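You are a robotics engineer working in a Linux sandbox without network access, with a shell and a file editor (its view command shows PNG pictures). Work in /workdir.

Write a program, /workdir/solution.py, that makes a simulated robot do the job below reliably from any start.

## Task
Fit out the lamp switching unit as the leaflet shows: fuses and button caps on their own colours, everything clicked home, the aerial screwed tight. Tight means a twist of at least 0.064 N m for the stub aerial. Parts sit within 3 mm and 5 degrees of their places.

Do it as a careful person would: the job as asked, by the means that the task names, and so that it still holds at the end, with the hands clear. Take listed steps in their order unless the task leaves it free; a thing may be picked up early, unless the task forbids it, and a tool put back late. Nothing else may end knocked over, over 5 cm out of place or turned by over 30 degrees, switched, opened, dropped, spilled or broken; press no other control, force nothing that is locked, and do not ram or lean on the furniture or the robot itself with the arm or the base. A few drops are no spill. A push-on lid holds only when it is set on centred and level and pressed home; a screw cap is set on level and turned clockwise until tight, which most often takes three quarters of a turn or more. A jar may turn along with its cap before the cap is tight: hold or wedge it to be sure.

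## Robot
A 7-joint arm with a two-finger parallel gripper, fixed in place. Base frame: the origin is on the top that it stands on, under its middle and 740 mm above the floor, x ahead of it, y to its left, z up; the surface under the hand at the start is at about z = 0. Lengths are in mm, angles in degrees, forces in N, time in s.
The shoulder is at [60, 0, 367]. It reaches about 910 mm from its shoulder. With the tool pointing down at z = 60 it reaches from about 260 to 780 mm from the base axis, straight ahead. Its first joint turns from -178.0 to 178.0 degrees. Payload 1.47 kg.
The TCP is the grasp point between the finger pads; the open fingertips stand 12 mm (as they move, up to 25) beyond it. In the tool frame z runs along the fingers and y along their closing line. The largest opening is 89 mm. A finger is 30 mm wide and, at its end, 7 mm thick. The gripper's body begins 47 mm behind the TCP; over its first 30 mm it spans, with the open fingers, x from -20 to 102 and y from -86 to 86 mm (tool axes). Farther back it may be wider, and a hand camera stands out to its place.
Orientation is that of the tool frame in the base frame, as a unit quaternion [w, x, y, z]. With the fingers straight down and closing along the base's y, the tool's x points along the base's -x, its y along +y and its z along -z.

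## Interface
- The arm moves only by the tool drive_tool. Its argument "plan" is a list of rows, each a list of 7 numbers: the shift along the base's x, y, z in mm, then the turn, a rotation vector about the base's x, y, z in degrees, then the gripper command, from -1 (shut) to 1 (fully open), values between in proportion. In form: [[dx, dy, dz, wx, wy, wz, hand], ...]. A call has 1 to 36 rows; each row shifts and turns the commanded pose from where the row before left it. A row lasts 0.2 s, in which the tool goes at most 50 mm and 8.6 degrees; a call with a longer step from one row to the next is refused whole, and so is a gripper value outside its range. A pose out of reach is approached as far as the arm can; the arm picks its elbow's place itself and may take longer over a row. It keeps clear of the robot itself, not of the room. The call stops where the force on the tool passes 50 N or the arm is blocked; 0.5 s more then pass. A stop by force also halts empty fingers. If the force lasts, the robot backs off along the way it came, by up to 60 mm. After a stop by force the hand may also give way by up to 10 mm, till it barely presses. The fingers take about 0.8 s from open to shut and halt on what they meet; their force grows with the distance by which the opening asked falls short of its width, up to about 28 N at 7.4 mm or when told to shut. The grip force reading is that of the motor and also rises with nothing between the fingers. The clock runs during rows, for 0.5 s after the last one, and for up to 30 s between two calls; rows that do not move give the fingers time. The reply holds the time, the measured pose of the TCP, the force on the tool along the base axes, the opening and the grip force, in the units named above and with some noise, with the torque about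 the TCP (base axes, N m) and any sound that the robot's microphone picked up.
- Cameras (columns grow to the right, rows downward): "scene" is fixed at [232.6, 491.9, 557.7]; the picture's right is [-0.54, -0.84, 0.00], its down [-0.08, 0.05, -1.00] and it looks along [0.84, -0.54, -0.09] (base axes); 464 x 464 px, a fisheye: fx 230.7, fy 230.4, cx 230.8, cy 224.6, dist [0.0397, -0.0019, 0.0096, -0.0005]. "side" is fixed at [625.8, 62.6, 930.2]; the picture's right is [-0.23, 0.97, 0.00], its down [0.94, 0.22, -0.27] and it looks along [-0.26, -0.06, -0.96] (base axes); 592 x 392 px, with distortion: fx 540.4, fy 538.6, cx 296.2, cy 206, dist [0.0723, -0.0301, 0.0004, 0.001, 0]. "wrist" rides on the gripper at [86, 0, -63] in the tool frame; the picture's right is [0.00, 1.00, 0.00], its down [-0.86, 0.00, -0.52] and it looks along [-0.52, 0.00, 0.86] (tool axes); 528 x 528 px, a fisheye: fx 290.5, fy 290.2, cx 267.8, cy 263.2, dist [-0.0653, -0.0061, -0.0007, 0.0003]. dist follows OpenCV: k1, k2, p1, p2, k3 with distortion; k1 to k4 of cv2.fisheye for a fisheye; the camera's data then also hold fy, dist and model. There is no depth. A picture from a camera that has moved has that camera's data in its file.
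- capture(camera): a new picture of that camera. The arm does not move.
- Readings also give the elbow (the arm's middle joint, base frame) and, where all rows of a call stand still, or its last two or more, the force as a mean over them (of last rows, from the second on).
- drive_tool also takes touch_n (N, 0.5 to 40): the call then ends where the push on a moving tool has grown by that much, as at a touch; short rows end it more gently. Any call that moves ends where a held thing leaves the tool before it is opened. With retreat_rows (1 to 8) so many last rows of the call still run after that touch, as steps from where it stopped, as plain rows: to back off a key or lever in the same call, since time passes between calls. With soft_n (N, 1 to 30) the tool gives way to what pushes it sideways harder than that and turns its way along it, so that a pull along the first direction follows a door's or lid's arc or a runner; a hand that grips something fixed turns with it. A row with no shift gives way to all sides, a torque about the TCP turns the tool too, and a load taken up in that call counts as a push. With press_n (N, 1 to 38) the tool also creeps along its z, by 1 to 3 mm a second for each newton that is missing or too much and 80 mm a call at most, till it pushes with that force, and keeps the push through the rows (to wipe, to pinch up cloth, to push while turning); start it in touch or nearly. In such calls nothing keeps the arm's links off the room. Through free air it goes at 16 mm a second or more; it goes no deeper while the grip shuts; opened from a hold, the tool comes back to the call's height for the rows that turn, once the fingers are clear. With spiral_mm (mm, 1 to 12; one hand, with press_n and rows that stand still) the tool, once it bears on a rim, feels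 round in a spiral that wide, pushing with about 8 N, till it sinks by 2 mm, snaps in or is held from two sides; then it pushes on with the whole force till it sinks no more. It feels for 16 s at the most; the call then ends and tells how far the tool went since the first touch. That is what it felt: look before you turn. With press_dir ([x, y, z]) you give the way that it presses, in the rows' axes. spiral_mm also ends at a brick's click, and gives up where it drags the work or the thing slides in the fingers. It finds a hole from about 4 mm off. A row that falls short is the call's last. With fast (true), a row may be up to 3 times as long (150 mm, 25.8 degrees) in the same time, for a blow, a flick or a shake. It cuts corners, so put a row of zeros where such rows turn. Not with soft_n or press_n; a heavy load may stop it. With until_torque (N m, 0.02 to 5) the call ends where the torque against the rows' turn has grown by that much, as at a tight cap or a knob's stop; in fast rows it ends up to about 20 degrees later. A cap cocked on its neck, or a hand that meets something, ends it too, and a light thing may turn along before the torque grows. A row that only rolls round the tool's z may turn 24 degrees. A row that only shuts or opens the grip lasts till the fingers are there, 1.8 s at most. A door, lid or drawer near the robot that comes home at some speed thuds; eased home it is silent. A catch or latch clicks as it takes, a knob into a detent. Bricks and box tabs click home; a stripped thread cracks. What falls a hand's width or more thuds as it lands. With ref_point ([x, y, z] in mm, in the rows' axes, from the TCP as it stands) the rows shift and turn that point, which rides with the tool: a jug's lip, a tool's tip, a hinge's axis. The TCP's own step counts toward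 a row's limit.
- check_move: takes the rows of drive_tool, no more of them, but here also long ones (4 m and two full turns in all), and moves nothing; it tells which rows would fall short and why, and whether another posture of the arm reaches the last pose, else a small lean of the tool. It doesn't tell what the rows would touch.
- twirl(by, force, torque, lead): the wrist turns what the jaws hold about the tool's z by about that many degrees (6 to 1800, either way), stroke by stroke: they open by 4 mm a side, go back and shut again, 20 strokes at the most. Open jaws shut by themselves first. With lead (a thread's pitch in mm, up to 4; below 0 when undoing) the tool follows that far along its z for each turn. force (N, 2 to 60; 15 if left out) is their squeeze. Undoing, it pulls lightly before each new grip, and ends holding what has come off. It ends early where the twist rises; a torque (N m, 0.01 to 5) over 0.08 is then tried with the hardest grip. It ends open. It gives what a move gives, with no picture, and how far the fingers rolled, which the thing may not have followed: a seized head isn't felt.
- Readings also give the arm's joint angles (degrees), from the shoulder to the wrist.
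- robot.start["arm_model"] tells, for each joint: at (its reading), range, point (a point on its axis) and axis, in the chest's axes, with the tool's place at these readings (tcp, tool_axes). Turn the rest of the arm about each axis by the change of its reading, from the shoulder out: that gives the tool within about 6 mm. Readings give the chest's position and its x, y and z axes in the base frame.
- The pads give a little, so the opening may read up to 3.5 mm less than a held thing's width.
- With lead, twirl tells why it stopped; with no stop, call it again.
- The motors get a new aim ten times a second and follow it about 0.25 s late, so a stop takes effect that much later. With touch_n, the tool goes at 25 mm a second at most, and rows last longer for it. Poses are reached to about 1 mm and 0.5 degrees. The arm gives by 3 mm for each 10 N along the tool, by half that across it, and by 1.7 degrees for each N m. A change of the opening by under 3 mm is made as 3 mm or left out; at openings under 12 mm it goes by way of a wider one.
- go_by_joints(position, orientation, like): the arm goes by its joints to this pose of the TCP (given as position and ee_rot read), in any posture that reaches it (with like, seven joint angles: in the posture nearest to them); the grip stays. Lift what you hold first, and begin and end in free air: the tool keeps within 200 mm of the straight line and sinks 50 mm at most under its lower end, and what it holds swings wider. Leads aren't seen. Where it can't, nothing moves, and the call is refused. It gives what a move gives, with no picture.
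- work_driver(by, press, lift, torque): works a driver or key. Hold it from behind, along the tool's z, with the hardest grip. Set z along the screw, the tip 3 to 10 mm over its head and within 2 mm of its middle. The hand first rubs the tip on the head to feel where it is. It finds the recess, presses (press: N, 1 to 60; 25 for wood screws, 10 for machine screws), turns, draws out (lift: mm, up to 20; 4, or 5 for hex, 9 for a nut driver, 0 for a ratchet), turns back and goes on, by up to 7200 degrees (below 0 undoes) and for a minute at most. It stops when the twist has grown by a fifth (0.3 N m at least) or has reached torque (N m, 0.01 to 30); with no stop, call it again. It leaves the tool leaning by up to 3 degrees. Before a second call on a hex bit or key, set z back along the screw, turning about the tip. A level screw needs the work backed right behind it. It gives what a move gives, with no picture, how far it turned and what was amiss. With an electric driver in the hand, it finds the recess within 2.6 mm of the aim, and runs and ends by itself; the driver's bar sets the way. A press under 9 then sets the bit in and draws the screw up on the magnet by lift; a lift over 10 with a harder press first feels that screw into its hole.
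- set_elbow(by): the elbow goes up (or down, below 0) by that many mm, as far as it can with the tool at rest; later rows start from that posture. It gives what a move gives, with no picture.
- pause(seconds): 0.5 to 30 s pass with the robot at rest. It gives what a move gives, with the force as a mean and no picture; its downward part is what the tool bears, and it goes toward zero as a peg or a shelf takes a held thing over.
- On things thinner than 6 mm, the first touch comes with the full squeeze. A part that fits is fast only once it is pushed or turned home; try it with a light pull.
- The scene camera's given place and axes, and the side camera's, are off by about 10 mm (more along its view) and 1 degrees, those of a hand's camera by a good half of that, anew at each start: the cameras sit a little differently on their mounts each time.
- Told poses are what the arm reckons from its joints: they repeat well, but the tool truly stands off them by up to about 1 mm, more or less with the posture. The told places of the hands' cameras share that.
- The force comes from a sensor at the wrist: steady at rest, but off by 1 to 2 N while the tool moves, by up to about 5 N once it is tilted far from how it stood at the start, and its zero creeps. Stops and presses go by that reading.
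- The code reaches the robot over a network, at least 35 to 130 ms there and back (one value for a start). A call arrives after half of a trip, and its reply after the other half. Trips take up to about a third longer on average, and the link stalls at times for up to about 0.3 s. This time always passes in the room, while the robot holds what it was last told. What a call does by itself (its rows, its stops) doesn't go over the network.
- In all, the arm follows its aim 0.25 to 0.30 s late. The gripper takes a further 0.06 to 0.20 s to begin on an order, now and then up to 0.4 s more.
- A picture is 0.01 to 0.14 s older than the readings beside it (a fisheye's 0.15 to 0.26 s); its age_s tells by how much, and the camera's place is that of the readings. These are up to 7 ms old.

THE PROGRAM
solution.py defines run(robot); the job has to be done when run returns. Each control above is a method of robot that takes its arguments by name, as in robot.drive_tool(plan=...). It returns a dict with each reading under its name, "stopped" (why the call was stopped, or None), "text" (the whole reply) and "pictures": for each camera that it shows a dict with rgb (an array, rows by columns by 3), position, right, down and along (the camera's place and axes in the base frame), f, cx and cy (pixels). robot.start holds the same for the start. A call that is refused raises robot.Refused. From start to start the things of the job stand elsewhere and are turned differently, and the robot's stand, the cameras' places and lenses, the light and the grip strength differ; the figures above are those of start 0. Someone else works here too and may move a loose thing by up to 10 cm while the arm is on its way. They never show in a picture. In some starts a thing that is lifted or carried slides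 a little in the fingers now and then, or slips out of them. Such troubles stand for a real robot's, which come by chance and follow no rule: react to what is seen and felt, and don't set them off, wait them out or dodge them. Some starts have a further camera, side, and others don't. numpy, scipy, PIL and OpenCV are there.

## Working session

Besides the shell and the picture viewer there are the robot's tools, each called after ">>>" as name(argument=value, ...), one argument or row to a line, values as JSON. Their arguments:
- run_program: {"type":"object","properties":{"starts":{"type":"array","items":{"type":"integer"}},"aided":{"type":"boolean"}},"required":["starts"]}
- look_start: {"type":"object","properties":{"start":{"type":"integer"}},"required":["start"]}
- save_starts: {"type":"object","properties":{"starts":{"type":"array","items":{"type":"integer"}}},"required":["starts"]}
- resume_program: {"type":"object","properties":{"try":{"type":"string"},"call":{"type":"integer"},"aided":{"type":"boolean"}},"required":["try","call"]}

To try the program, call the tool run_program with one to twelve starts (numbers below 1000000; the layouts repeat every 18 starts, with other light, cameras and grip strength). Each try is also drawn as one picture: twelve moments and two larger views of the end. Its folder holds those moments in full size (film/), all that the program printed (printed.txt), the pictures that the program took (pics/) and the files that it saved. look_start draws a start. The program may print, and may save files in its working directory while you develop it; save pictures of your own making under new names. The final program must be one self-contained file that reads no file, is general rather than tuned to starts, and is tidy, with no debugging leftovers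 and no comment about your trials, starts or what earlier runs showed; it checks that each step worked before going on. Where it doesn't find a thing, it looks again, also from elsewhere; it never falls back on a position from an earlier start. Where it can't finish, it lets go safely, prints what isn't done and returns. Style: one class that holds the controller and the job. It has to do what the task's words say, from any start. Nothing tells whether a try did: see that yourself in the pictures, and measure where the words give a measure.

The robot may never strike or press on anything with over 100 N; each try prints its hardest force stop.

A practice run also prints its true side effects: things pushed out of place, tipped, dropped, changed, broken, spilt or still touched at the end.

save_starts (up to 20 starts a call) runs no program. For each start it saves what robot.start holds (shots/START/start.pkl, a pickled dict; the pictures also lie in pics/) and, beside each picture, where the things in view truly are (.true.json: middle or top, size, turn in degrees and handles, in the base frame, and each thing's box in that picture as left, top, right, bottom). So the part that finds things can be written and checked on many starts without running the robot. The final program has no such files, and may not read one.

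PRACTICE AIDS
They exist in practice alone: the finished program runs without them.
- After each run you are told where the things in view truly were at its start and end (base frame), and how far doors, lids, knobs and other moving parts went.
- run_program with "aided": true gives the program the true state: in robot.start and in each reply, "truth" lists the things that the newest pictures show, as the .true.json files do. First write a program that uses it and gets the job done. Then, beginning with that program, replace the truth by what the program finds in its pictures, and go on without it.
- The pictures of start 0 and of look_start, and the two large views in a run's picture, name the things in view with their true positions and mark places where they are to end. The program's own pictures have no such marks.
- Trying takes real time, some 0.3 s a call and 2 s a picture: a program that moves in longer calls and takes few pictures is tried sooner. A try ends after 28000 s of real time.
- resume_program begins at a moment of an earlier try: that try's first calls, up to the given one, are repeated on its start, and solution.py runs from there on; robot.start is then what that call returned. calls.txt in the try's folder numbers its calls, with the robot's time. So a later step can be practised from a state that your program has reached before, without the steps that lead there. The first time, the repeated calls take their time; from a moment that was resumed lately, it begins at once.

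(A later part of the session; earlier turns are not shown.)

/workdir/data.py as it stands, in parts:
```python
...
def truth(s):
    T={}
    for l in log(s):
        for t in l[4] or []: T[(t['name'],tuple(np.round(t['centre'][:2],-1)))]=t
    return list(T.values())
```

```bash
cd /workdir && cat src/e_grips.py
```

```text
# ---------------------------------------------------------------- ways to hold a part

def lowest(tool, gap):
    """The height of the fingers' lowest corner."""
    return carry(tool, fingertip_corners(round(gap, 1)))[:, 2].min()


@lru_cache(maxsize=None)
def fingertip_corners(gap):
    return np.vstack([corners for material, corners in finger_solids(gap) if material == 'finger'])


def underside(part):
    return carry(part.frame, part.form.corners)[:, 2].min()


def closing_axes(part):
    """Level lines, in a part's own axes, along which the fingers can close on it."""
    up = part.frame[2, :3]
    if part.kind not in ROUND:
        axes = [X, Y, Z]
    elif abs(up[2]) > 0.7:
        axes = [toward(angle) for angle in range(0, 180, 20)]
    else:
        axes = [unit_length(np.cross(Z, up))] + [Z] * (part.kind == 'cap')
    return [side * axis for axis in axes for side in (1, -1) if abs(axis @ up) < 0.4]


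def width_along(part, axis):
    return 12.8 if part.kind == 'aerial' else float(np.ptp(part.form.corners @ axis))


def grip(part, tool, axis, cost):
    """Ways to come at a grip, with the fingers well open and barely so."""
    width = width_along(part, axis)
    rise = unit_length(0.7 * Z - tool[:3, 2])
    back = max(55, (62 - lowest(tool, width)) / rise[2])
    path = [shifted(tool, rise * share * back + 4 * Z) for share in (1, 0.6, 0.3, 0.1, 0)] + [tool]
    cost += abs(turn_between(pose(facing(bearing(tool[:3, 3]), 15)), tool)).sum() / 200
    return [Record(path=path, gaps=[width + play], width=width, axis=axis, cost=cost + extra,
                   hold=inverse(tool) @ part.frame) for play, extra in ((12, 0), (5, 1.5))]


def fitting_grips(part):
    """Grips on a part as it lies in which it can go straight to its socket."""
    fit, up, found = FITS[part.kind], part.frame[2, :3], []
    standing = up[2] > 0.9
    if up[2] < -0.3:
        return found
    leans = (0, 15, -15, 30, -30) if standing else (fit.lean, fit.lean - 3, fit.lean + 5)
    for axis, lean, extra in itertools.product(closing_axes(part), leans, (0, 1.5, 4)):
        side = np.cross(Z, axis)
        if abs(axis[2]) > 0.5 or (not standing and side @ up < 0.8) or (part.kind, axis @ Y) in (
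                ('radio', 0),) or (part.kind == 'fuse' and extra > 2):
            continue
        along = spin(axis, -lean) @ -Z if np.cross(axis, Z) @ side < 0 else spin(axis, lean) @ -Z
        axes = np.array([np.cross(axis, along), axis, along]).T
        width = width_along(part, axis)
        tool = part.frame @ pose(axes, (fit.free + extra) * Z - fingertip(width) * along)
        short = underside(part) + (0.7 if part.kind == 'fuse' else 2.5) - lowest(tool, width)
        if not standing:
            tool = shifted(tool, tool[:3, 0] * short / tool[2, 0])
        elif short > 0:
            tool = shifted(tool, short * Z)
        if pad_cover(part, tool, axis) > 6:
            found += grip(part, tool, axis, abs(lean - leans[0]) / 12 + extra / 2)
    return found


def carrying_grips(part):
    """All grips on a part as it lies that will do to carry it somewhere better."""
    found, middle = [], middle_of(part)
    if part.kind == 'aerial':
        middle = carry(part.frame, 20 * Z)
    for axis, tilt, shift, lift in itertools.product(
            closing_axes(part), (0, 20, -20, 35, -35, 47, 58, -50), range(-20, 21, 4), (0.8, 4)):
        axes = facing(bearing(part.frame[:3, :3] @ axis) + 90, tilt)
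        width = width_along(part, axis)
        tool = pose(axes, middle - fingertip(width) * axes[:, 2] + shift * axes[:, 0])
        tool = shifted(tool, (underside(part) + lift - lowest(tool, width)) * Z)
        cover = pad_cover(part, tool, axis)
        if cover > 3:
            off_middle = max(0, abs(carry(inverse(tool), middle)[0]) - 8)
            found += grip(part, tool, axis, 20 / cover + off_middle / 8 + abs(tilt - 10) / 60
                          + 1.5 * abs(axis[2]))
    return found


def pad_cover(part, tool, axis):
    """The area of the part's flanks, in mm2, that lies under the less covered of the pads."""
    points, areas = skin(part.kind, part.colour)
    width, across = width_along(part, axis), points @ axis
    x, _, z = carry(inverse(tool) @ part.frame, points).T
    under = (abs(x) < 14.5) & (z < fingertip(width) - 1)
    middle = (across.min() + across.max()) / 2
    return min(areas[under & (side * (across - middle) > width / 2 - 1.2)].sum() for side in (1, -1))


@lru_cache(maxsize=None)
def skin(kind, colour):
    form = shape(part_shape(kind, colour).solids, 0.9)
    return form.points, form.areas


def settled(hold, axis, part):
    """A part's pose in the hand once the pads have squared and centred it."""
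    along = hold[:3, :3] @ axis
    square = Rotation.align_vectors([Y * np.sign(along[1])], [along])[0].as_matrix()
    middle = middle_of(Record(form=part.form, frame=hold))
    return pose(square, middle * [1, 0, 1]) @ pose(place=-middle) @ hold


def seatings(kind, hold, width, seat):
    """Ways to bring a held part down into a seat, which is a frame in the room."""
    fit, found = FITS[kind], []
    angles = range(0, 360, 15) if kind in ROUND else (0,) if kind == 'radio' else (0, 180)
    travel = fit.mouth - fit.home
    for angle, (short, extra) in itertools.product(angles, ((0, 0), (travel - fit.stands - 1, 3))):
        tool = seat @ pose(spin(Z, angle)) @ inverse(hold)
        top = max(travel + 45, 62 - lowest(tool, width))
        path = [shifted(tool, seat[:3, 2] * rise) for rise in (top, top / 2, travel, short)]
        cost = abs(turn_between(pose(facing(bearing(tool[:3, 3]), 0)), tool)).sum() / 200 + extra
        found.append(Record(path=path, gaps=[width, width + 7], home=tool, short=short, cost=cost))
    return found
```

```bash
cd /workdir && cat src/f_job.py
```

```text
# ---------------------------------------------------------------- the robot at work

class Fitter:
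    """Drives the arm, keeps track of the bench and fits the parts in the leaflet's order.

    A step that doesn't work out raises RuntimeError; the part is then begun afresh.
    """

    SEEDS = np.array([(-swivel, 25, swivel, 120, roll, bend, 0) for swivel, roll, bend in (
        (0, 0, 45), (0, 0, -45), (0, 90, 60), (0, -90, 60), (0, 160, 60), (0, -160, 60),
        (0, 80, -50), (0, -80, -50), (25, 0, 45), (-25, 0, 45))], float)
    CELLS = np.dstack(np.meshgrid(np.arange(-600, 1001, 10.0), np.arange(-1000, 1001, 10.0),
                                  indexing='ij') + (np.zeros((161, 201)),))

    def __init__(self, robot):
        self.robot = robot
        model = robot.start['arm_model']
        chest = pose(np.array(robot.start['chest axes']).T, robot.start['chest position'])
        self.rest = np.array(model['at'])
        self.limits = np.array(model['range'], float).T
        self.pivots = carry(chest, model['point'])
        self.axes = unit_length(np.array(model['axis']) @ chest[:3, :3].T)
        self.tool_at_rest = chest @ pose(Rotation.from_matrix(
            np.array(model['tool_axes']).T).as_matrix(), model['tcp'])

        self.mount, self.balance = np.eye(4), None
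        self.unit = self.leaflet = self.held = None
        self.loose, self.seats, self.hints = [], [], []
        self.printed = ()
        self.bare, self.known, self.seen, self.searched = np.zeros((4,) + self.CELLS.shape[:2], bool)
        self.to_clutter = self.to_wall = np.full(self.bare.shape, 1e3)
        self.floor = 270
        self.opening = robot.start['finger_gap']
        self.snaps = 0
        self.heed(robot.start)

    # ------------------------------------------------------------ commands and readings

    def heed(self, reply):
        w, x, y, z = reply['ee_rot']
        self.tool = pose(Rotation.from_quat([x, y, z, w]).as_matrix(), reply['position'])
        self.joints = np.array(reply['joint angles'])
        self.gap = reply['finger_gap']
        self.force = np.array(reply.get('mean force', reply['wrist_force']))
        self.snaps += any(line.startswith('heard') and ('snap' in line or 'click' in line)
                          for line in reply['text'].splitlines())
        if self.held and self.gap < self.held.width - 4:
            self.held = None
            self.expect_near(self.tool[:3, 3])
            raise RuntimeError('it slipped out of the fingers')
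        return reply

    def nudge(self, shift, turn=(0, 0, 0), step=40, rests=2, **guard):
        """Shift and turn the tool, in rows of a given length; tells why it stopped short."""
        rows = int(np.clip(np.ceil(max(length(shift) / step, length(turn) / 8)), 1, 36 - rests))
        hand = [float(np.clip(2 * self.opening / 89 - 1, -1, 1))]
        plan = [(np.append(shift, turn) / rows).tolist() + hand] * rows + [[0] * 6 + hand] * rests
        return self.heed(self.robot.drive_tool(plan=plan, **guard))['stopped']

    def move(self, target, **manner):
        return self.nudge((target - self.tool)[:3, 3], turn_between(self.tool, target), **manner)

    def creep(self, target):
        """Go to a pose through space that ought to be free, ready to stop at a touch."""
        if self.move(target, touch_n=8) or length((target - self.tool)[:3, 3]) > 3:
            raise RuntimeError('the hand was held up on its way')

    def settle(self, target):
        for _ in range(3):
            shift, turn = (target - self.tool)[:3, 3], turn_between(self.tool, target)
            if abs(shift).max() < 0.2 and abs(turn).max() < 0.3:
                break
            self.nudge(0.8 * shift, 0.8 * turn)

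    def set_hand(self, opening):
        if abs(opening - self.opening) > 1:
            self.opening = opening
            self.nudge(0 * Z, rests=2)

    def rise(self):
        """Lift the hand, and what it holds, clear of all that lies on the bench."""
        short = self.floor + 8 - carry(self.tool, self.outline_of_hand())[:, 2].min()
        if short > 3:
            ways = [short * Z, short * Z - self.tool[:3, 2] * short]
            self.nudge(max(ways, key=lambda way: min(
                15, self.room(carry(shifted(self.tool, way), self.outline_of_hand())).min())))

    # ------------------------------------------------------------ the arm's kinematics

    def chain(self, joints):
        """Tool poses, joint axes and joint places for rows of joint angles."""
        frame = np.tile(np.eye(4), (len(joints), 1, 1))
        step, axes, places = frame.copy(), [], []
        for axis, pivot, angles in zip(self.axes, self.pivots, np.radians(joints - self.rest).T):
            cross = np.cross(np.eye(3), axis)
            step[:, :3, :3] = (np.eye(3) + np.sin(angles)[:, None, None] * cross
                               + (1 - np.cos(angles))[:, None, None] * (cross @ cross))
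            step[:, :3, 3] = pivot - step[:, :3, :3] @ pivot
            frame = frame @ step
            axes.append(frame[:, :3, :3] @ axis)
            places.append(frame[:, :3, :3] @ pivot + frame[:, :3, 3])
        return frame @ self.tool_at_rest, np.stack(axes, 1), np.stack(places, 1)

    def solve(self, targets, seeds, rounds):
        """Joint angles for tool poses, the elbow kept as in the seeds, and which ones will do."""
        joints = np.array(seeds, float)
        for remaining in range(rounds, -1, -1):
            tools, axes, places = self.chain(joints)
            turns = Rotation.from_matrix(targets[:, :3, :3] @ tools[:, :3, :3].swapaxes(1, 2))
            errors = np.c_[(targets - tools)[:, :3, 3] / 200, turns.as_rotvec()]
            if remaining == 0:
                break
            slopes = np.concatenate(
                [np.cross(axes, tools[:, None, :3, 3] - places) / 200, axes], 2)
            hold = np.diag([0, 0, 0.02 if remaining > 4 else 0.001, 0, 0, 0, 0])
            pull = np.radians(seeds - joints) @ hold * (remaining > 4)
            steps = np.degrees(np.linalg.solve(
                slopes @ slopes.swapaxes(1, 2) + hold + np.eye(7) * 1e-3,
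                slopes @ errors[..., None] + pull[..., None])[..., 0])
            joints += steps / np.maximum(1, abs(steps).max(1) / 25)[:, None]
            joints[:, 4::2] = (joints[:, 4::2] + 180) % 360 - 180
            joints[:, 3] = np.maximum(joints[:, 3], 33)
        inside = ((joints > self.limits[0] + 5) & (joints < self.limits[1] - 5)).all(1)
        return joints, inside & (length(errors) < 0.004) & (self.arm_room(joints) > 8)

    def strain(self, joints):
        """How awkward postures are: twisted, near a joint's limit or with the wrist straight."""
        slack = np.minimum(joints - self.limits[0], self.limits[1] - joints)
        return (abs(joints[:, 2]) / 40 + abs(joints[:, 4]) / 150
                + (np.maximum(0, 22 - slack) / 14).sum(1) + np.maximum(0, 1 - abs(joints[:, 5]) / 15))

    def reachable(self, ways):
        """Those of the ways that the arm can follow, each with its best first posture."""
        firsts, lasts = (np.repeat([way.path[end] for way in ways], len(self.SEEDS), 0)
                         for end in (0, -1))
        seeds = np.tile(self.SEEDS, (len(ways), 1))
        seeds[:, 0] += bearing((firsts[:, :3, 3] - 200 * firsts[:, :3, 2] - self.pivots[0]).T)
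        starts, good = self.solve(firsts, seeds, 28)
        ends, also = self.solve(lasts, starts, 10)
        costs = ((self.strain(starts) + self.strain(ends)) / 2 + abs(ends - starts).max(1) / 60
                 + abs(starts - self.joints).max(1) / 200)
        costs[~(good & also) | (abs(ends - starts).max(1) > 45)] = np.inf
        for way, cost, postures in zip(ways, costs.reshape(len(ways), -1),
                                       starts.reshape(len(ways), -1, 7)):
            way.posture, way.total = postures[cost.argmin()], way.cost + cost.min()
        return sorted((way for way in ways if way.total < np.inf), key=lambda way: way.total)

    # ------------------------------------------------------------ keeping clear

    def cell_of(self, points):
        index = np.round((points[..., :2] - self.CELLS[0, 0, :2]) / 10).astype(int)
        return tuple(np.moveaxis(index.clip(0, np.array(self.bare.shape) - 1), -1, 0))

    def room(self, points):
        """Distance of points from the tall things: stand, leaflet, wall and other gear."""
        cell, heights = self.cell_of(points), points[..., 2]
        room = np.minimum(distance(STAND, points), self.to_wall[cell] - 50 * (heights > 130))
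        room = np.minimum(room, np.maximum(self.to_clutter[cell], heights - 115))
        if self.leaflet:
            room = np.minimum(room, distance(LEAFLET, carry(inverse(self.leaflet.frame), points)))
        return room

    def arm_room(self, joints):
        """Least clearance of the arm's links from the room, and of the hand from the arm."""
        tools, axes, places = self.chain(joints)
        elbow, wrist, flange = places[:, 3], places[:, 4], places[:, 6]
        shoulder, head = places[:, 1], flange - 97 * axes[:, 6]
        upper = [shoulder + share * (places[:, 2] - shoulder) for share in (0.3, 0.65, 1)]
        fore = [wrist - back * axes[:, 4] for back in (300, 220, 140, 70)]
        balls = np.stack([elbow] + fore + [wrist, head, (head + flange) / 2, flange], 1)
        radii = np.array([70, 55, 50, 50, 60, 72, 52, 48, 46])
        room = (np.minimum(self.room(balls), balls[..., 2] - 25) - radii).min(1)
        hand = carry(tools, hand_points(40)[1][::5])
        for ball, radius in [(b, 65) for b in upper] + [(b, 50) for b in fore[:3]]:
            room = np.minimum(room, length(hand - ball[:, None]).min(1) - radius)
        return room

    def outline_of_hand(self):
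        fingers, body = hand_points(round(self.gap))
        held = [carry(self.held.hold, self.held.form.corners)] if self.held else []
        return np.vstack([fingers[::12], body[::3], fingertip_corners(round(self.gap))] + held)

    def leeway(self, way, things):
        """The least room to spare round the hand along a way."""
        room = np.inf
        for gap in way.gaps:
            for points, margin in zip(hand_points(round(gap)), (0.6, 5)):
                points = carry(np.array(way.path), points).reshape(-1, 3)
                room = min(room, self.room(points[::2]).min() - 10,
                           points[:, 2].min() - 6 if margin > 1 else np.inf)
                low = points[points[:, 2] < 85]
                for thing in things:
                    local, corners = carry(inverse(thing.frame), low), thing.form.corners
                    near = ((local > corners.min(0) - 9) & (local < corners.max(0) + 9)).all(1)
                    if near.any():
                        room = min(room, distance(thing.form, local[near]).min() - margin)
                    if room < 0:
                        return room
        return room

    def feasible(self, ways, things):
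        """Those of the ways that are clear of the things and within reach, the best first."""
        def clear():
            for way in sorted(ways, key=lambda way: way.cost):
                room = self.leeway(way, things)
                if room >= 0:
                    way.cost += max(0, 1 - room / 2)
                    yield way

        candidates = clear()
        while batch := list(itertools.islice(candidates, 14)):
            yield from self.reachable(batch)

    def leg_is_clear(self, start, end):
        """Whether a straight move in joint angles keeps its distance, or gains it in time."""
        joints = np.linspace(start, end, int(abs(end - start).max() / 3) + 3)
        points = carry(self.chain(joints)[0], self.outline_of_hand())
        room = np.minimum(self.room(points), points[..., 2] - self.floor + 10).min(1)
        room = np.minimum(room, self.arm_room(joints))
        travelled = np.linspace(0, abs(end - start).max(), len(joints))
        wanted = np.minimum(room[0] + 0.3 * travelled, room[-1] + 0.3 * travelled[::-1]) - 3
        return (room >= np.minimum(wanted, 20)).all()

    def routes(self, goal):
        """Lists of postures that lead to the goal by clear straight moves in joint angles."""
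        def raised(joints, by):
            return joints - by * np.array([0, 1, 0, 0.4, 0, -0.6, 0])

        random = np.random.default_rng(0)
        detours = [(), (6,), (14,), (6, 6), (14, 14), (25, 25), (40, 40)]
        for attempt, lifts in enumerate(detours + list(random.uniform(5, 45, (80, 2)))):
            start = self.joints
            bases = [(start + goal) / 2] if len(lifts) == 1 else [start, goal]
            scatter = np.array([12, 8, 0, 15, 15, 20, 0]) * (attempt >= len(detours))
            vias = [np.clip(raised(base, by) + random.normal(size=7) * scatter,
                            self.limits[0] + 8, self.limits[1] - 8) for base, by in zip(bases, lifts)]
            stops = [start] + vias + [goal]
            if vias and (self.arm_room(np.array(vias)).min() < 20 or any(
                    self.room(carry(tool, self.outline_of_hand())).min() < 20
                    or carry(tool, self.outline_of_hand())[:, 2].min() < self.floor + 10
                    for tool in self.chain(np.array(vias))[0])):
                continue
            if all(self.leg_is_clear(a, b) for a, b in zip(stops, stops[1:])):
                yield [hop for a, b in zip(stops, stops[1:]) for hop in self.hops(a, b)]

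    def hops(self, start, end):
        """Split a move by joints until the tool stays near the straight line of each piece."""
        places = self.chain(np.linspace(start, end, 13))[0][:, :3, 3]
        sag = min(places[0, 2], places[-1, 2]) - places[:, 2].min()
        if sag < 30 and length(places - np.linspace(places[0], places[-1], 13)).max() < 140:
            return [end]
        return self.hops(start, (start + end) / 2) + self.hops((start + end) / 2, end)

    def is_near(self, way):
        return (length((way.path[0] - self.tool)[:3, 3]) < 35
                and abs(way.posture - self.joints).max() < 25)

    def travel(self, way):
        """Bring the tool to the first pose of a way."""
        if self.is_near(way):
            return self.creep(way.path[0])
        self.rise()
        for route in itertools.islice(self.routes(way.posture), 8):
            frames = list(self.chain(np.array(route))[0][:-1]) + [way.path[0]]
            try:
                for joints, frame in zip(route, frames):
                    x, y, z, w = Rotation.from_matrix(frame[:3, :3]).as_quat().tolist()
                    if self.heed(self.robot.go_by_joints(
                            position=frame[:3, 3].tolist(), orientation=[w, x, y, z],
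                            like=joints.tolist()))['stopped']:
                        raise RuntimeError('the arm was stopped on its way')
                return None
            except self.robot.Refused:
                continue
        raise RuntimeError('the arm found no way there')

    # ------------------------------------------------------------ looking

    def photograph(self):
        picture = self.heed(self.robot.capture(camera='wrist'))['pictures']['wrist']
        view = make_view(picture, self.tool, self.gap, self.mount)
        if self.balance is not None:
            read_colours(view, self.balance)
            forget(view, [self.leaflet] if self.leaflet else [])
        return view

    def aim_at(self, place, reach, heading=None):
        """Move so that the camera looks at a place; tells whether it could."""
        heading = bearing(place) if heading is None else heading
        ways = []
        for turn, tilt, far in itertools.product(
                range(-180, 180, 30), (20, 0, 35, 50, 65, -20), (1, 1.3, 1.7)):
            tool = pose(facing(heading + turn, tilt))
            sight = (tool @ self.lens_place)[:3, 2]
            tool[:3, 3] = place - sight * reach * far - (tool @ self.lens_place)[:3, 3]
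            hidden = self.room(place - sight * np.linspace(25, reach * far, 12)[:, None]).min() < 3
            if not hidden and carry(tool, self.outline_of_hand())[:, 2].min() > self.floor + 8:
                ways.append(Record(path=[tool], gaps=[self.gap],
                                   cost=abs(turn) / 50 + abs(tilt - 20) / 30 + 4 * (far - 1)))
        for way in itertools.islice(self.feasible(ways, []), 3):
            try:
                self.travel(way)
                return True
            except RuntimeError:
                if self.hints and not self.held and self.opening == 0:
                    raise
        return False

    def in_hand(self):
        return [Record(form=self.held.form, frame=self.tool @ self.held.hold)] if self.held else []

    def dress_unit(self):
        fitted = tuple((seat.kind, seat.colour, seat.place) for seat in self.seats if seat.filled)
        self.unit.form = unit_shape(*self.printed, fitted)

    def sees_unit(self, view):
        """Whether a view shows the unit where it was; if so, its frame is brought up to date."""
        trial = Record(form=self.unit.form, frame=self.unit.frame)
        support = refine([view], trial, self.in_hand(), [3, 3, 0.7, 0.15, 0.15, 1], (6, 3, 2, 2))
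        votes, count, _ = likeness([view], trial.form, trial.frame[None], 2)
        if support < 0.35 or votes[0] < 0.1 * count[0]:
            return False
        level = trial.frame @ pose(place=BOARD * Z)
        self.unit.frame = pose(spin(Z, bearing(level[:3, 0])), level[:3, 3] - BOARD * Z)
        return True

    def follow_unit(self):
        """Find the unit again after it has been moved."""
        for turn, reach in ((0, 300), (60, 380), (-60, 380), (150, 380)):
            place = self.unit.frame[:3, 3]
            if self.aim_at(place, reach, bearing(place) + turn):
                view = self.photograph()
                match, frame = find_unit([view], self.unit.form)
                if match > 0.2:
                    self.unit.frame = frame
                    if self.sees_unit(view):
                        self.bare &= self.off_unit(self.CELLS) > 0
                        return
        raise RuntimeError('the unit is not to be seen')

    def off_unit(self, places):
        return (abs(carry(inverse(self.unit.frame), places)[..., :2]) - [124, 82]).max(-1)

    def take_stock(self, views, kinds=KINDS, wanted=None, on_unit=False):
        """Note the loose parts and the free bench top that some views show."""
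        for view in views:
            explain(view, [self.unit] + [thing for thing in self.loose if thing.kind == 'rack'])
        if any(thing.kind == 'rack' for thing in self.loose):
            kinds = [kind for kind in kinds if kind[0] != 'rack']
        found = find_parts(
            views, kinds, lambda place: [0] if self.off_unit(place) > 0 else [BOARD, 16],
            lambda place: (on_unit or self.off_unit(place) > 0) and (not wanted or wanted(place)))
        for part in found:
            part.views = views_of(views, middle_of(part), 2)
            self.polish(part)
            self.loose = [other for other in self.loose if other.kind == 'rack'
                          or length(middle_of(other) - middle_of(part)) > 16] + [part]
        for view in views:
            where, shown = pixels_of(view, self.CELLS)
            ranges = length(self.CELLS - view.camera[:3, 3])
            shown &= ranges < 900
            self.bare |= shown & (view.floor[where] > 0.4)
            self.known |= shown & (view.ground[where] > 0.3)
            self.seen |= shown
            self.searched |= shown & (ranges < 400)
        self.chart()
        return found

    def chart(self):
        """Work out where other gear stands on the bench, and where the bench ends at the wall."""
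        def away_from(mask):
            return 10 * cv2.distanceTransform((~mask).astype(np.uint8), cv2.DIST_L2, 5) - 5

        def broad(mask, cells):
            return cv2.morphologyEx(mask.astype(np.uint8), cv2.MORPH_OPEN, np.ones((cells, cells)))

        _, labels, stats, _ = cv2.connectedComponentsWithStats(broad(self.bare, 3))
        top = np.isin(labels, 1 + np.flatnonzero(stats[1:, 4] > 0.1 * stats[1:, 4].max()))
        hull = cv2.convexHull(cv2.findNonZero(top.astype(np.uint8)))
        self.bench = cv2.fillConvexPoly(np.zeros(top.shape, np.uint8), hull, 1) > 0
        along, behind, _ = np.moveaxis(carry(inverse(self.leaflet.frame), self.CELLS), -1, 0)
        self.to_wall = away_from((~self.bench & (behind > 0) & self.seen)
                                 | (behind > 150 + 0.3 * abs(along)))
        self.to_clutter = away_from(broad(self.bench & self.seen & ~self.known, 7) > 0)

    def is_propped(self, part):
        """Whether a part may rest on something other than the bench top."""
        corners = carry(part.frame, part.form.corners) * [1, 1, 0]
        return any(distance(thing.form, carry(inverse(thing.frame), corners)).min() < 1
                   for thing in [self.unit] + self.loose
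                   if thing is self.unit or thing.kind == 'rack' != part.kind)

    def polish(self, part):
        """Fit a loose part's frame to its edges in its views."""
        others = [self.unit] + [thing for thing in self.loose if thing is not part
                                and 16 < length(middle_of(thing) - middle_of(part)) < 110]
        spread = ([3, 3, 3, 12, 12, 8] if self.is_propped(part) and len(part.views) > 1
                  else [3, 3, 0.01, 0.01, 0.01, 8])
        part.support = refine(part.views, part, others, spread, (4, 3, 2, 2))

    def survey(self):
        """Look over the bench from above, find the unit and leaflet, and true the camera."""
        picture = self.robot.start['pictures']['wrist']
        self.lens_place = inverse(self.tool) @ camera_pose(picture)
        views = [make_view(picture, self.tool, self.gap, self.mount)]
        self.nudge(max(0, 320 - self.tool[2, 3]) * Z)
        side = 1 if self.joints[6] > 0 else -1
        for azimuths in ((-75, -40, -5, 30, 65), (100, 135, -110, -145)):
            for azimuth in azimuths:
                ways = [Record(path=[pose(facing(azimuth + side * turn, 0),
                                          400 * toward(azimuth) + 320 * Z)], gaps=[89], cost=0)
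                        for turn in (155,)]
                for way in self.feasible(ways, []):
                    self.travel(way)
                    views.append(self.photograph())
            if self.balance is None:
                self.balance = colour_balance([view.rgb for view in views])
                for view in views:
                    read_colours(view, self.balance)
                    forget(view, [])
            (match, unit), (votes, leaflet) = find_unit(views, unit_shape()), find_leaflet(views)
            if match > 0.25 and votes > 25:
                break
        else:
            raise RuntimeError('the unit or its leaflet is not to be seen')
        self.unit = Record(form=unit_shape(), frame=unit)
        self.leaflet = Record(form=LEAFLET, frame=leaflet)
        self.floor = 130
        self.study_unit(views)

    def study_unit(self, views):
        """Read the unit's colours and calibrate the camera on it, from several sides."""
        place = self.unit.frame[:3, 3] + BOARD * Z
        close = [self.photograph() for turn in (150, 75, 0, -90)
                 if self.aim_at(place, 300 if turn == 150 else 270, bearing(place) + turn)]
        close += views_of(views, place)

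        def votes(*printed):
            return likeness(close, unit_shape(*printed), self.unit.frame[None])[0][0]

        pads = max(itertools.permutations(FUSE_COLOURS), key=votes)
        discs = max(itertools.permutations(CAP_COLOURS), key=lambda order: votes(pads, order))
        self.printed = pads, discs
        rows = (('fuse', pads, FUSE_ROW), ('cap', discs, CAP_ROW), ('relay', ['blue'] * 3, RELAY_ROW))
        seats = [(kind, colour, (x, y)) for kind, colours, y in rows
                 for colour, x in zip(colours, COLUMNS)]
        seats += [('radio', 'red', RADIO_AT), ('aerial', 'brass', JACK_AT)]
        self.seats = [Record(kind=kind, colour=colour, place=at + (FITS[kind].home,), filled=False,
                             form=part_shape(kind, colour)) for kind, colour, at in seats]
        self.dress_unit()
        self.mount = calibrate(close, self.unit, self.mount, (12, 8, 5, 3, 2, 2))
        views += close[:4]
        views = list({id(view): view for view in views}.values())
        for view in views:
            view.camera = view.told @ self.mount
            forget(view, [])
        self.leaflet.frame = find_leaflet(views)[1]
        for view in views:
            explain(view, [self.leaflet])
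        self.take_stock(views)
        self.floor = 52
```

```bash
cd /workdir && cat data.py lib.py t9.py; cat src/dev_gather.py; ls runs tmp | head -120
```

```text
import pickle, glob, numpy as np
def log(s):
    f=[x for x in glob.glob(f'/workdir/runs/02[345]_start{s}/log.pkl')][0]
    return pickle.load(open(f,'rb'))
def truth(s):
    T={}
    for l in log(s):
        for t in l[4] or []: T[(t['name'],tuple(np.round(t['centre'][:2],-1)))]=t
    return list(T.values())
import glob,sys
from data import *
from tools import sheet
import os
for f in os.environ.get('PARTS','a_geom b_models c_edges d_find').split(): exec(compile(open(f'/workdir/src/{f}.py').read(),f,'exec'))
np.set_printoptions(precision=2,suppress=True,linewidth=170)
def six(F): return np.r_[F[:3,3],Rotation.from_matrix(F[:3,:3]).as_rotvec(degrees=True)]
def dots(view,lines,k=3,box=None):
    im=cv2.resize(view.rgb.clip(0,255).astype(np.uint8),None,fx=k,fy=k,interpolation=cv2.INTER_CUBIC)
    for l in lines:
        if l is None: continue
        for p in l.pixels: cv2.circle(im,tuple(np.round(((p+.5)*k-.5)*8).astype(int)),7,(0,255,255),-1,cv2.LINE_AA,3)
    if box: x,y,w,h=[int(v*k) for v in box]; im=im[max(0,y):y+h,max(0,x):x+w]
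    return im
def true_part(t):
    n=t['name'].split(); R=spin(Z,t.get('yaw',0))
    if n[-1]=='fuse': kind,col,R='fuse',n[0],R@spin(X,t['tilt'])
    elif n[-1]=='cap': kind,col='cap',n[0]; R=R@spin(X,t['tilt'])
    elif n[0]=='relay': kind,col,R='relay','blue',R@spin(X,t['tilt'])
    elif n[0]=='radio': kind,col='radio','red'; R=R@spin(X,t['tilt'])
    elif n[-1]=='aerial': kind,col,R='aerial','brass',R@spin(Z,90)@spin(X,t['tilt'])
    else: return None
    form=part_shape(kind,col); mid=(form.corners.min(0)+form.corners.max(0))/2
    F=pose(R,t['centre']-R@mid)
    if t['centre'][2]<12 and not(kind=='fuse' and t['centre'][2]>4): F[2,3]-=carry(F,form.corners)[:,2].min()
    return Record(kind=kind,colour=col,form=form,frame=F,name=t['name'])
from lib import *
import time
C=pickle.load(open('tmp/cal3.pkl','rb'))
for s in map(int,sys.argv[1:]):
    L=[l for l in log(s) if l[0] in('start','outer','inner')]; M,U,P=C[s]; t0=time.time()
    bal=colour_balance([l[1]['rgb'] for l in L]); V=[make_view(l[1],l[3],l[2],np.eye(4)) for l in L]
    for v in V: read_colours(v,bal); forget(v,[])
    t1=time.time(); m,F=find_unit(V); t2=time.time(); sc,LF=find_leaflet(V); t3=time.time()
    lf=[t for t in truth(s) if t['name']=='leaflet'][0]
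    unit=Record(form=unit_shape(FUSE_COLOURS,CAP_COLOURS),frame=F); e0=six(inverse(U)@F)[[0,1,5]]
    M2=calibrate([v for v in V if in_frame(v,project(v,F[:3,3]))],unit,np.eye(4),(12,8,5,3,2,2))
    for v in V: v.camera=v.told@M2; forget(v,[Record(form=LEAFLET,frame=LF),unit])
    t4=time.time(); found=find_parts(V,KINDS,lambda p:[0],lambda p:distance(unit.form,carry(inverse(unit.frame),p*[1,1,0]))>0); t5=time.time()
    print(s,'unit',round(m,2),e0,'leaf',round(sc),six(inverse(pose(spin(Z,lf['yaw']),lf['centre'][:2]+[0]))@LF)[[0,1,5]].round(),'mount',six(inverse(M)@M2),'t',np.diff([t0,t1,t2,t3,t4,t5]).round(1))
    o=[];used=[]
    for k,c,F in P:
        p=Record(form=part_shape(k,c),frame=F); f=[g for g in found if (g.kind,g.colour)==(k,c) and length(middle_of(g)-middle_of(p))<12]
        if not f: o.append(f'MISS {k} {c} {F[:2,3].round()}'); continue
        g=f[0]; used.append(id(g)); an=np.degrees(np.arccos(np.clip(g.frame[:3,2]@F[:3,2],-1,1))); o.append(f'{k[:3]} {g.match:.2f}'+(f' ANG{an:.0f}' if an>20 else '')+(f' D{length(middle_of(g)-middle_of(p)):.0f}' if length(middle_of(g)-middle_of(p))>4 else ''))
    print('   ',' | '.join(o),'EXTRA',[(g.kind,g.colour,round(float(g.match),2),g.frame[:2,3].round().tolist()) for g in found if id(g) not in used])


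def run(robot):
    import pickle
    np.set_printoptions(precision=1,suppress=True,linewidth=170)
    a=Arm(robot); log=[]; T={}
    def note(o):
        for t in o.get('truth') or []: T[t['name']+(str(t['centre']) if t['name']=='relay' else '')]=t
    note(robot.start)
    def shot(tag):
        o=robot.capture(camera='wrist'); note(o); log.append((tag,o['pictures']['wrist'],a.gap,a.tool,o.get('truth')))
        if 'leaflet' in T: a.leaflet=pose(spin(Z,T['leaflet']['yaw']),T['leaflet']['centre'][:2]+[0])
    def goto(F):
        for q in a.postures(F)[:3]:
            if a.travel(F,q): return True
        print('cannot',F[:3,3]); return False
    log.append(('start',robot.start['pictures']['wrist'],a.gap,a.tool,robot.start['truth']))
    up=max(0,330-a.tool[2,3]); a.heed(robot.drive_tool(plan=[[0,0,up/3,0,0,0,1]]*3))
    a.FLOOR=275
    for az in (-90,-55,-20,15,50):
        if goto(pose(facing(az,31),toward(az)*430+310*Z)): shot('outer')
    for az in (30,-20,-70):
        if goto(pose(facing(az,0),toward(az)*380+305*Z)): shot('inner')
    a.FLOOR=45
    if a.leaflet is None: print('NO LEAFLET'); pickle.dump(log,open('log.pkl','wb')); return
    u=T['lamp switching unit']; U=np.array(u['centre'][:2]+[8]); az=bearing(U)
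    def view(P,h,t,d):
        R=facing(h,t); return pose(R,P-R@(np.array([86,0,-63.])+d*np.array([-.5175,0,.8556])))
    def clear(F): return a.room(carry(F,np.vstack(hand_points(89)))).min()>25
    for h,t,g in ((0,31,89),(90,20,50),(165,0,30),(-90,20,0),(-165,10,89),(0,-10,50),(20,50,30)):
        F=view(U,az+h,t,235)
        if clear(F) and goto(F): a.set_hand(g); shot('unit')
    a.set_hand(50)
    for n in ('red fuse','stub aerial','white button cap'):
        if n not in T: continue
        P=np.array(T[n]['centre'],float); r=length(P[:2])
        F=view(P,bearing(P),45 if r>650 else 25 if r>300 else -10,190)
        if clear(F) and goto(F): shot(n)
    pickle.dump(log,open('log.pkl','wb'))
runs:
002_start0
004_start0
005_start0
006_start0
007_start0
008_start0
009_start0
010_start0
011_start0
012_start0
013_start0
014_start0
015_start0
015_start1
015_start10
015_start11
015_start2
015_start3
015_start4
015_start5
015_start6
015_start7
015_start8
015_start9
016_start0
017_start0
018_start0
019_start0
020_start0
021_start0
022_start0
023_start0
023_start1
024_start2
024_start3
024_start4
024_start5
024_start6
024_start7
024_start8
024_start9
025_start10
025_start11
025_start12
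025_start13
025_start14
025_start15
025_start16
025_start17

tmp:
a.png
b.png
cal.pkl
cal2.pkl
cal3.pkl
cols.pkl
m1.pkl
m2.pkl
o1
o2
```

View /workdir/start0/pics/000_side.png

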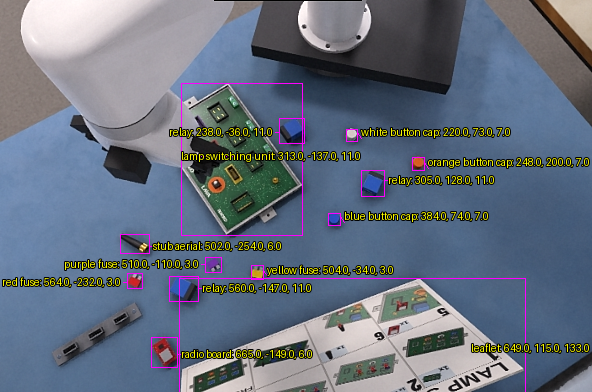

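View /workdir/start0/pics/000_scene.png

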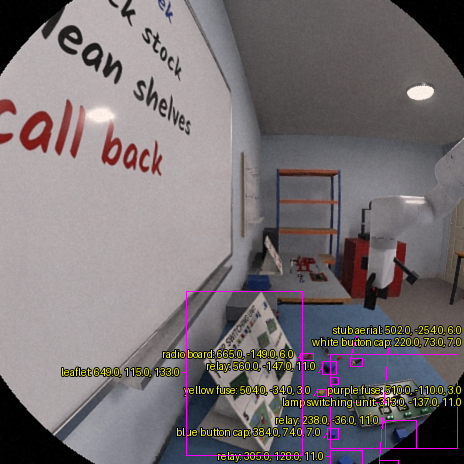

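```bash
cd /workdir && cat tools.py | head -60; python -c "
from data import *
for s in range(18):
    T=truth(s)
    print(s,' | '.join(f\"{t['name'].replace(' button cap','C').replace(' fuse','F').replace('lamp switching ','')[:9]} {t['centre'][0]:.0f},{t['centre'][1]:.0f} y{t.get('yaw',0):.0f}\" for t in T))
"
```

```text
import numpy as np, cv2, json, pickle
from PIL import Image
def sheet(ims, cols, out, labels=None):
    h=max(i.shape[0] for i in ims); w=max(i.shape[1] for i in ims)
    rows=(len(ims)+cols-1)//cols
    S=np.zeros((rows*h,cols*w,3),np.uint8)
    for k,i in enumerate(ims):
        if i.ndim==2: i=np.dstack([i]*3)
        i=np.ascontiguousarray(i.astype(np.uint8))
        if labels: cv2.putText(i,str(labels[k]),(4,16),0,0.55,(255,255,0),1,cv2.LINE_AA)
        S[k//cols*h:k//cols*h+i.shape[0],k%cols*w:k%cols*w+i.shape[1]]=i
    Image.fromarray(S).save(out)
def rd(p): return np.array(Image.open(p).convert('RGB'))
def things(s):
    T={}
    import glob
    for f in glob.glob(f'/workdir/shots/{s}/pics/*.true.json'):
        for t in json.load(open(f))['things']:
            T[(t['name'],tuple(t['centre']))]=t
    return list(T.values())
class Cam:
    def __init__(s,d):
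        if isinstance(d,str):
            s.rgb=rd(d.replace('.json','.png')); d=json.load(open(d.replace('.png','.json')))
        else: s.rgb=d['rgb']
        s.p=np.array(d['position'],float); s.R=np.array([d['right'],d['down'],d['along']],float).T
        u,_,v=np.linalg.svd(s.R); s.R=u@v
        s.K=np.array([[d['f'],0,d['cx']],[0,d['fy'],d['cy']],[0,0,1.]]); s.D=np.array(d['dist'],float); s.fish=d['model']=='fisheye'
    def proj(s,P):
        P=np.asarray(P,float); X=(P.reshape(-1,3)-s.p)@s.R
        if s.fish:
            r=np.hypot(X[:,0],X[:,1])+1e-12; t=np.arctan2(r,X[:,2]); t2=t*t
            td=t*(1+t2*(s.D[0]+t2*(s.D[1]+t2*(s.D[2]+t2*s.D[3]))))
            uv=X[:,:2]*(td/r)[:,None]*[s.K[0,0],s.K[1,1]]+s.K[:2,2]
        else: uv=cv2.projectPoints(X,np.zeros(3),np.zeros(3),s.K,s.D)[0][:,0]
        return uv.reshape(P.shape[:-1]+(2,))
    def ortho(s,o,ex,ey,w,h,k):
        xs=(np.arange(int(w*k))+.5)/k-w/2; ys=h/2-(np.arange(int(h*k))+.5)/k
        P=np.asarray(o)+xs[None,:,None]*np.asarray(ex)+ys[:,None,None]*np.asarray(ey)
        uv=s.proj(P).astype(np.float32)
        return cv2.remap(s.rgb,uv[...,0],uv[...,1],cv2.INTER_CUBIC)
def grid(im,k,step,col=(255,255,0)):
    im=im.copy(); h,w=im.shape[:2]
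    for v in np.arange(-1000,1001,step):
        x=int(w/2+v*k); y=int(h/2-v*k)
        if 0<=x<w: im[:,x]=im[:,x]*.7+np.array(col)*.3; cv2.putText(im,str(v),(x+1,10),0,.33,col,1)
        if 0<=y<h: im[y]=im[y]*.7+np.array(col)*.3; cv2.putText(im,str(v),(0,y-1),0,.33,col,1)
    return im
0 unit 313,-137 y47 | relay 238,-36 y-134 | relay 305,128 y77 | relay 560,-147 y-13 | purpleF 510,-110 y-44 | redF 564,-232 y79 | yellowF 504,-34 y89 | blueC 384,74 y19 | whiteC 220,73 y-3 | orangeC 248,200 y-37 | radio boa 665,-149 y-42 | stub aeri 502,-254 y-106 | leaflet 649,115 y-57
1 unit 550,65 y0 | relay 344,25 y-98 | relay 346,93 y166 | relay 260,-65 y-159 | purpleF 771,-35 y-155 | redF 570,171 y-91 | yellowF 783,-222 y-170 | blueC 515,-82 y-30 | whiteC 690,-46 y143 | orangeC 425,-140 y115 | radio boa 748,165 y5 | stub aeri 847,147 y-172 | leaflet 539,340 y-10 | bench met 1140,278 y0 | bench met 1080,406 y0
2 unit 352,-267 y-130 | relay 354,97 y-40 | relay 274,-98 y-170 | relay 219,-4 y35 | purpleF 510,-366 y26 | redF 484,-305 y18 | yellowF 696,-337 y80 | blueC 160,-145 y170 | whiteC 295,18 y59 | orangeC 343,-19 y-120 | radio boa 516,-482 y-84 | stub aeri 572,-304 y152 | leaflet 619,-53 y-56
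3 unit 437,-227 y-48 | relay 117,-167 y-58 | relay 214,-14 y-133 | relay 213,-180 y-15 | purpleF 707,-506 y104 | redF 648,-331 y-62 | yellowF 475,-453 y58 | blueC 337,57 y153 | whiteC 282,-261 y69 | orangeC 280,-44 y-72 | radio boa 487,-587 y5 | stub aeri 607,-359 y-32 | leaflet 653,-112 y-43
4 unit 275,-316 y-136 | relay 351,-27 y-30 | relay 389,-175 y-126 | relay 330,130 y-69 | purpleF 547,-501 y-142 | redF 460,-159 y5 | yellowF 334,-436 y-88 | blueC 309,-66 y-143 | whiteC 218,-12 y-72 | orangeC 199,-137 y84 | radio boa 559,-594 y107 | stub aeri 426,-373 y-171 | leaflet 542,-25 y-46
5 unit 235,-391 y-90 | relay 276,-215 y9 | relay 186,6 y-116 | relay 17,-352 y-87 | purpleF 126,-645 y136 | redF 248,-684 y26 | yellowF 73,-466 y-144 | blueC 75,-302 y-6 | whiteC 99,-372 y-23 | orangeC 195,-111 y-173 | radio boa 152,-580 y146 | stub aeri 147,-712 y104 | leaflet 467,-364 y-79 | bench met 428,-991 y0
6 unit 366,-435 y136 | relay 268,-189 y166 | relay 547,-306 y-35 | relay 323,-115 y-24 | purpleF 508,-605 y-144 | redF 786,-304 y-74 | yellowF 526,-177 y18 | blueC 416,-211 y121 | whiteC 401,-13 y2 | orangeC 501,-216 y-111 | radio boa 649,-333 y-109 | stub aeri 615,-441 y-49 | leaflet 668,-61 y-44
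7 unit 442,-335 y44 | relay 317,-279 y-55 | relay 203,13 y-98 | relay 260,-199 y168 | purpleF 638,-542 y-180 | redF 725,-441 y79 | yellowF 692,-328 y99 | blueC 417,-152 y-118 | whiteC 534,33 y39 | orangeC 332,-76 y9 | radio boa 656,-300 y-47 | stub aeri 732,-379 y-27 | leaflet 729,-161 y-50 | bench met 1074,-539 y0
8 unit 428,-272 y-46 | relay 256,-63 y-68 | relay 239,2 y-1 | relay 274,-137 y138 | purpleF 490,-471 y-90 | redF 527,-209 y-180 | yellowF 520,-650 y173 | blueC 330,-72 y56 | whiteC 177,-216 y68 | orangeC 220,-162 y29 | radio boa 542,-529 y-136 | stub aeri 682,-369 y117 | leaflet 643,-126 y-48 | bench met 1003,-539 y0 | bench met 1050,-406 y-45
9 unit 529,-240 y-45 | relay 471,-44 y-151 | relay 417,-89 y-35 | relay 274,-21 y-5 | purpleF 499,-484 y5 | redF 711,-408 y11 | yellowF 621,-140 y-53 | blueC 312,-131 y-141 | whiteC 406,-346 y-4 | orangeC 282,69 y-148 | radio boa 576,-552 y-97 | stub aeri 784,-352 y-70 | leaflet 783,-103 y-47 | bench met 1109,-504 y0 | bench met 1156,-371 y-45
10 unit 470,-166 y-45 | relay 217,100 y-27 | relay 390,51 y-151 | relay 314,75 y139 | purpleF 493,-340 y-137 | redF 643,-177 y64 | yellowF 734,-269 y20 | blueC 332,-47 y41 | whiteC 267,-66 y127 | orangeC 304,-153 y-125 | radio boa 555,-470 y89 | stub aeri 654,-272 y-157 | leaflet 673,-3 y-48
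11 unit 371,-153 y46 | relay 294,-47 y-58 | relay 316,14 y29 | relay 526,-46 y77 | purpleF 600,-255 y169 | redF 762,-192 y-52 | yellowF 491,-225 y-55 | blueC 598,-120 y40 | whiteC 569,-158 y-89 | orangeC 305,179 y93 | radio boa 556,-431 y23 | stub aeri 518,-301 y-80 | leaflet 600,109 y-44 | bench met 1121,-265 y-45 | bench met 1074,-398 y0
12 unit 354,-257 y-47 | relay 218,-37 y18 | relay 161,-256 y73 | relay 296,-57 y-101 | purpleF 506,-498 y110 | redF 253,-327 y7 | yellowF 459,-560 y49 | blueC 446,-427 y46 | whiteC 252,0 y-6 | orangeC 78,-336 y124 | radio boa 187,-357 y-57 | stub aeri 365,-551 y53 | leaflet 544,-103 y-47
13 unit 289,-340 y72 | relay 374,-142 y51 | relay 111,-195 y56 | relay 204,-137 y-34 | purpleF 472,-241 y174 | redF 569,-407 y-76 | yellowF 633,-526 y153 | blueC 280,-22 y-38 | whiteC 360,-84 y-32 | orangeC 286,-112 y45 | radio boa 497,-475 y98 | stub aeri 724,-257 y-117 | leaflet 524,10 y-59
14 unit 391,194 y-137 | relay 678,324 y-116 | relay 333,437 y-83 | relay 589,257 y95 | purpleF 202,214 y140 | redF 153,0 y-159 | yellowF 364,-134 y-38 | blueC 575,355 y50 | whiteC 369,377 y43 | orangeC 664,442 y149 | radio boa 293,-25 y-51 | stub aeri 397,16 y59 | leaflet 600,-1 y-126 | bench met 133,-402 y0 | solder st -55,-670 y0 | bench met 266,-449 y-135 | solder st -18,-757 y-127
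15 unit 402,-197 y104 | relay 196,106 y57 | relay 377,167 y-98 | relay 358,33 y-140 | purpleF 596,-378 y-179 | redF 575,-480 y90 | yellowF 646,-514 y146 | blueC 288,66 y-130 | whiteC 188,30 y-103 | orangeC 264,100 y-93 | radio boa 464,-462 y-11 | stub aeri 671,-254 y-146 | leaflet 672,18 y-54
16 unit 506,-272 y-45 | relay 410,-116 y-16 | relay 441,44 y44 | relay 379,-350 y-32 | purpleF 491,-542 y105 | redF 635,-446 y-170 | yellowF 490,-476 y-59 | blueC 323,-2 y45 | whiteC 362,-417 y139 | orangeC 260,-40 y119 | radio boa 520,-612 y-1 | stub aeri 564,-453 y79 | leaflet 685,-120 y-44
17 unit 472,-314 y55 | relay 497,-43 y34 | relay 394,-150 y21 | relay 421,30 y160 | purpleF 760,-439 y88 | redF 649,-459 y41 | yellowF 645,-366 y164 | blueC 279,-133 y-19 | whiteC 430,-91 y-33 | orangeC 358,134 y-44 | radio boa 603,-157 y-99 | stub aeri 671,-199 y38 | leaflet 757,15 y-31
```

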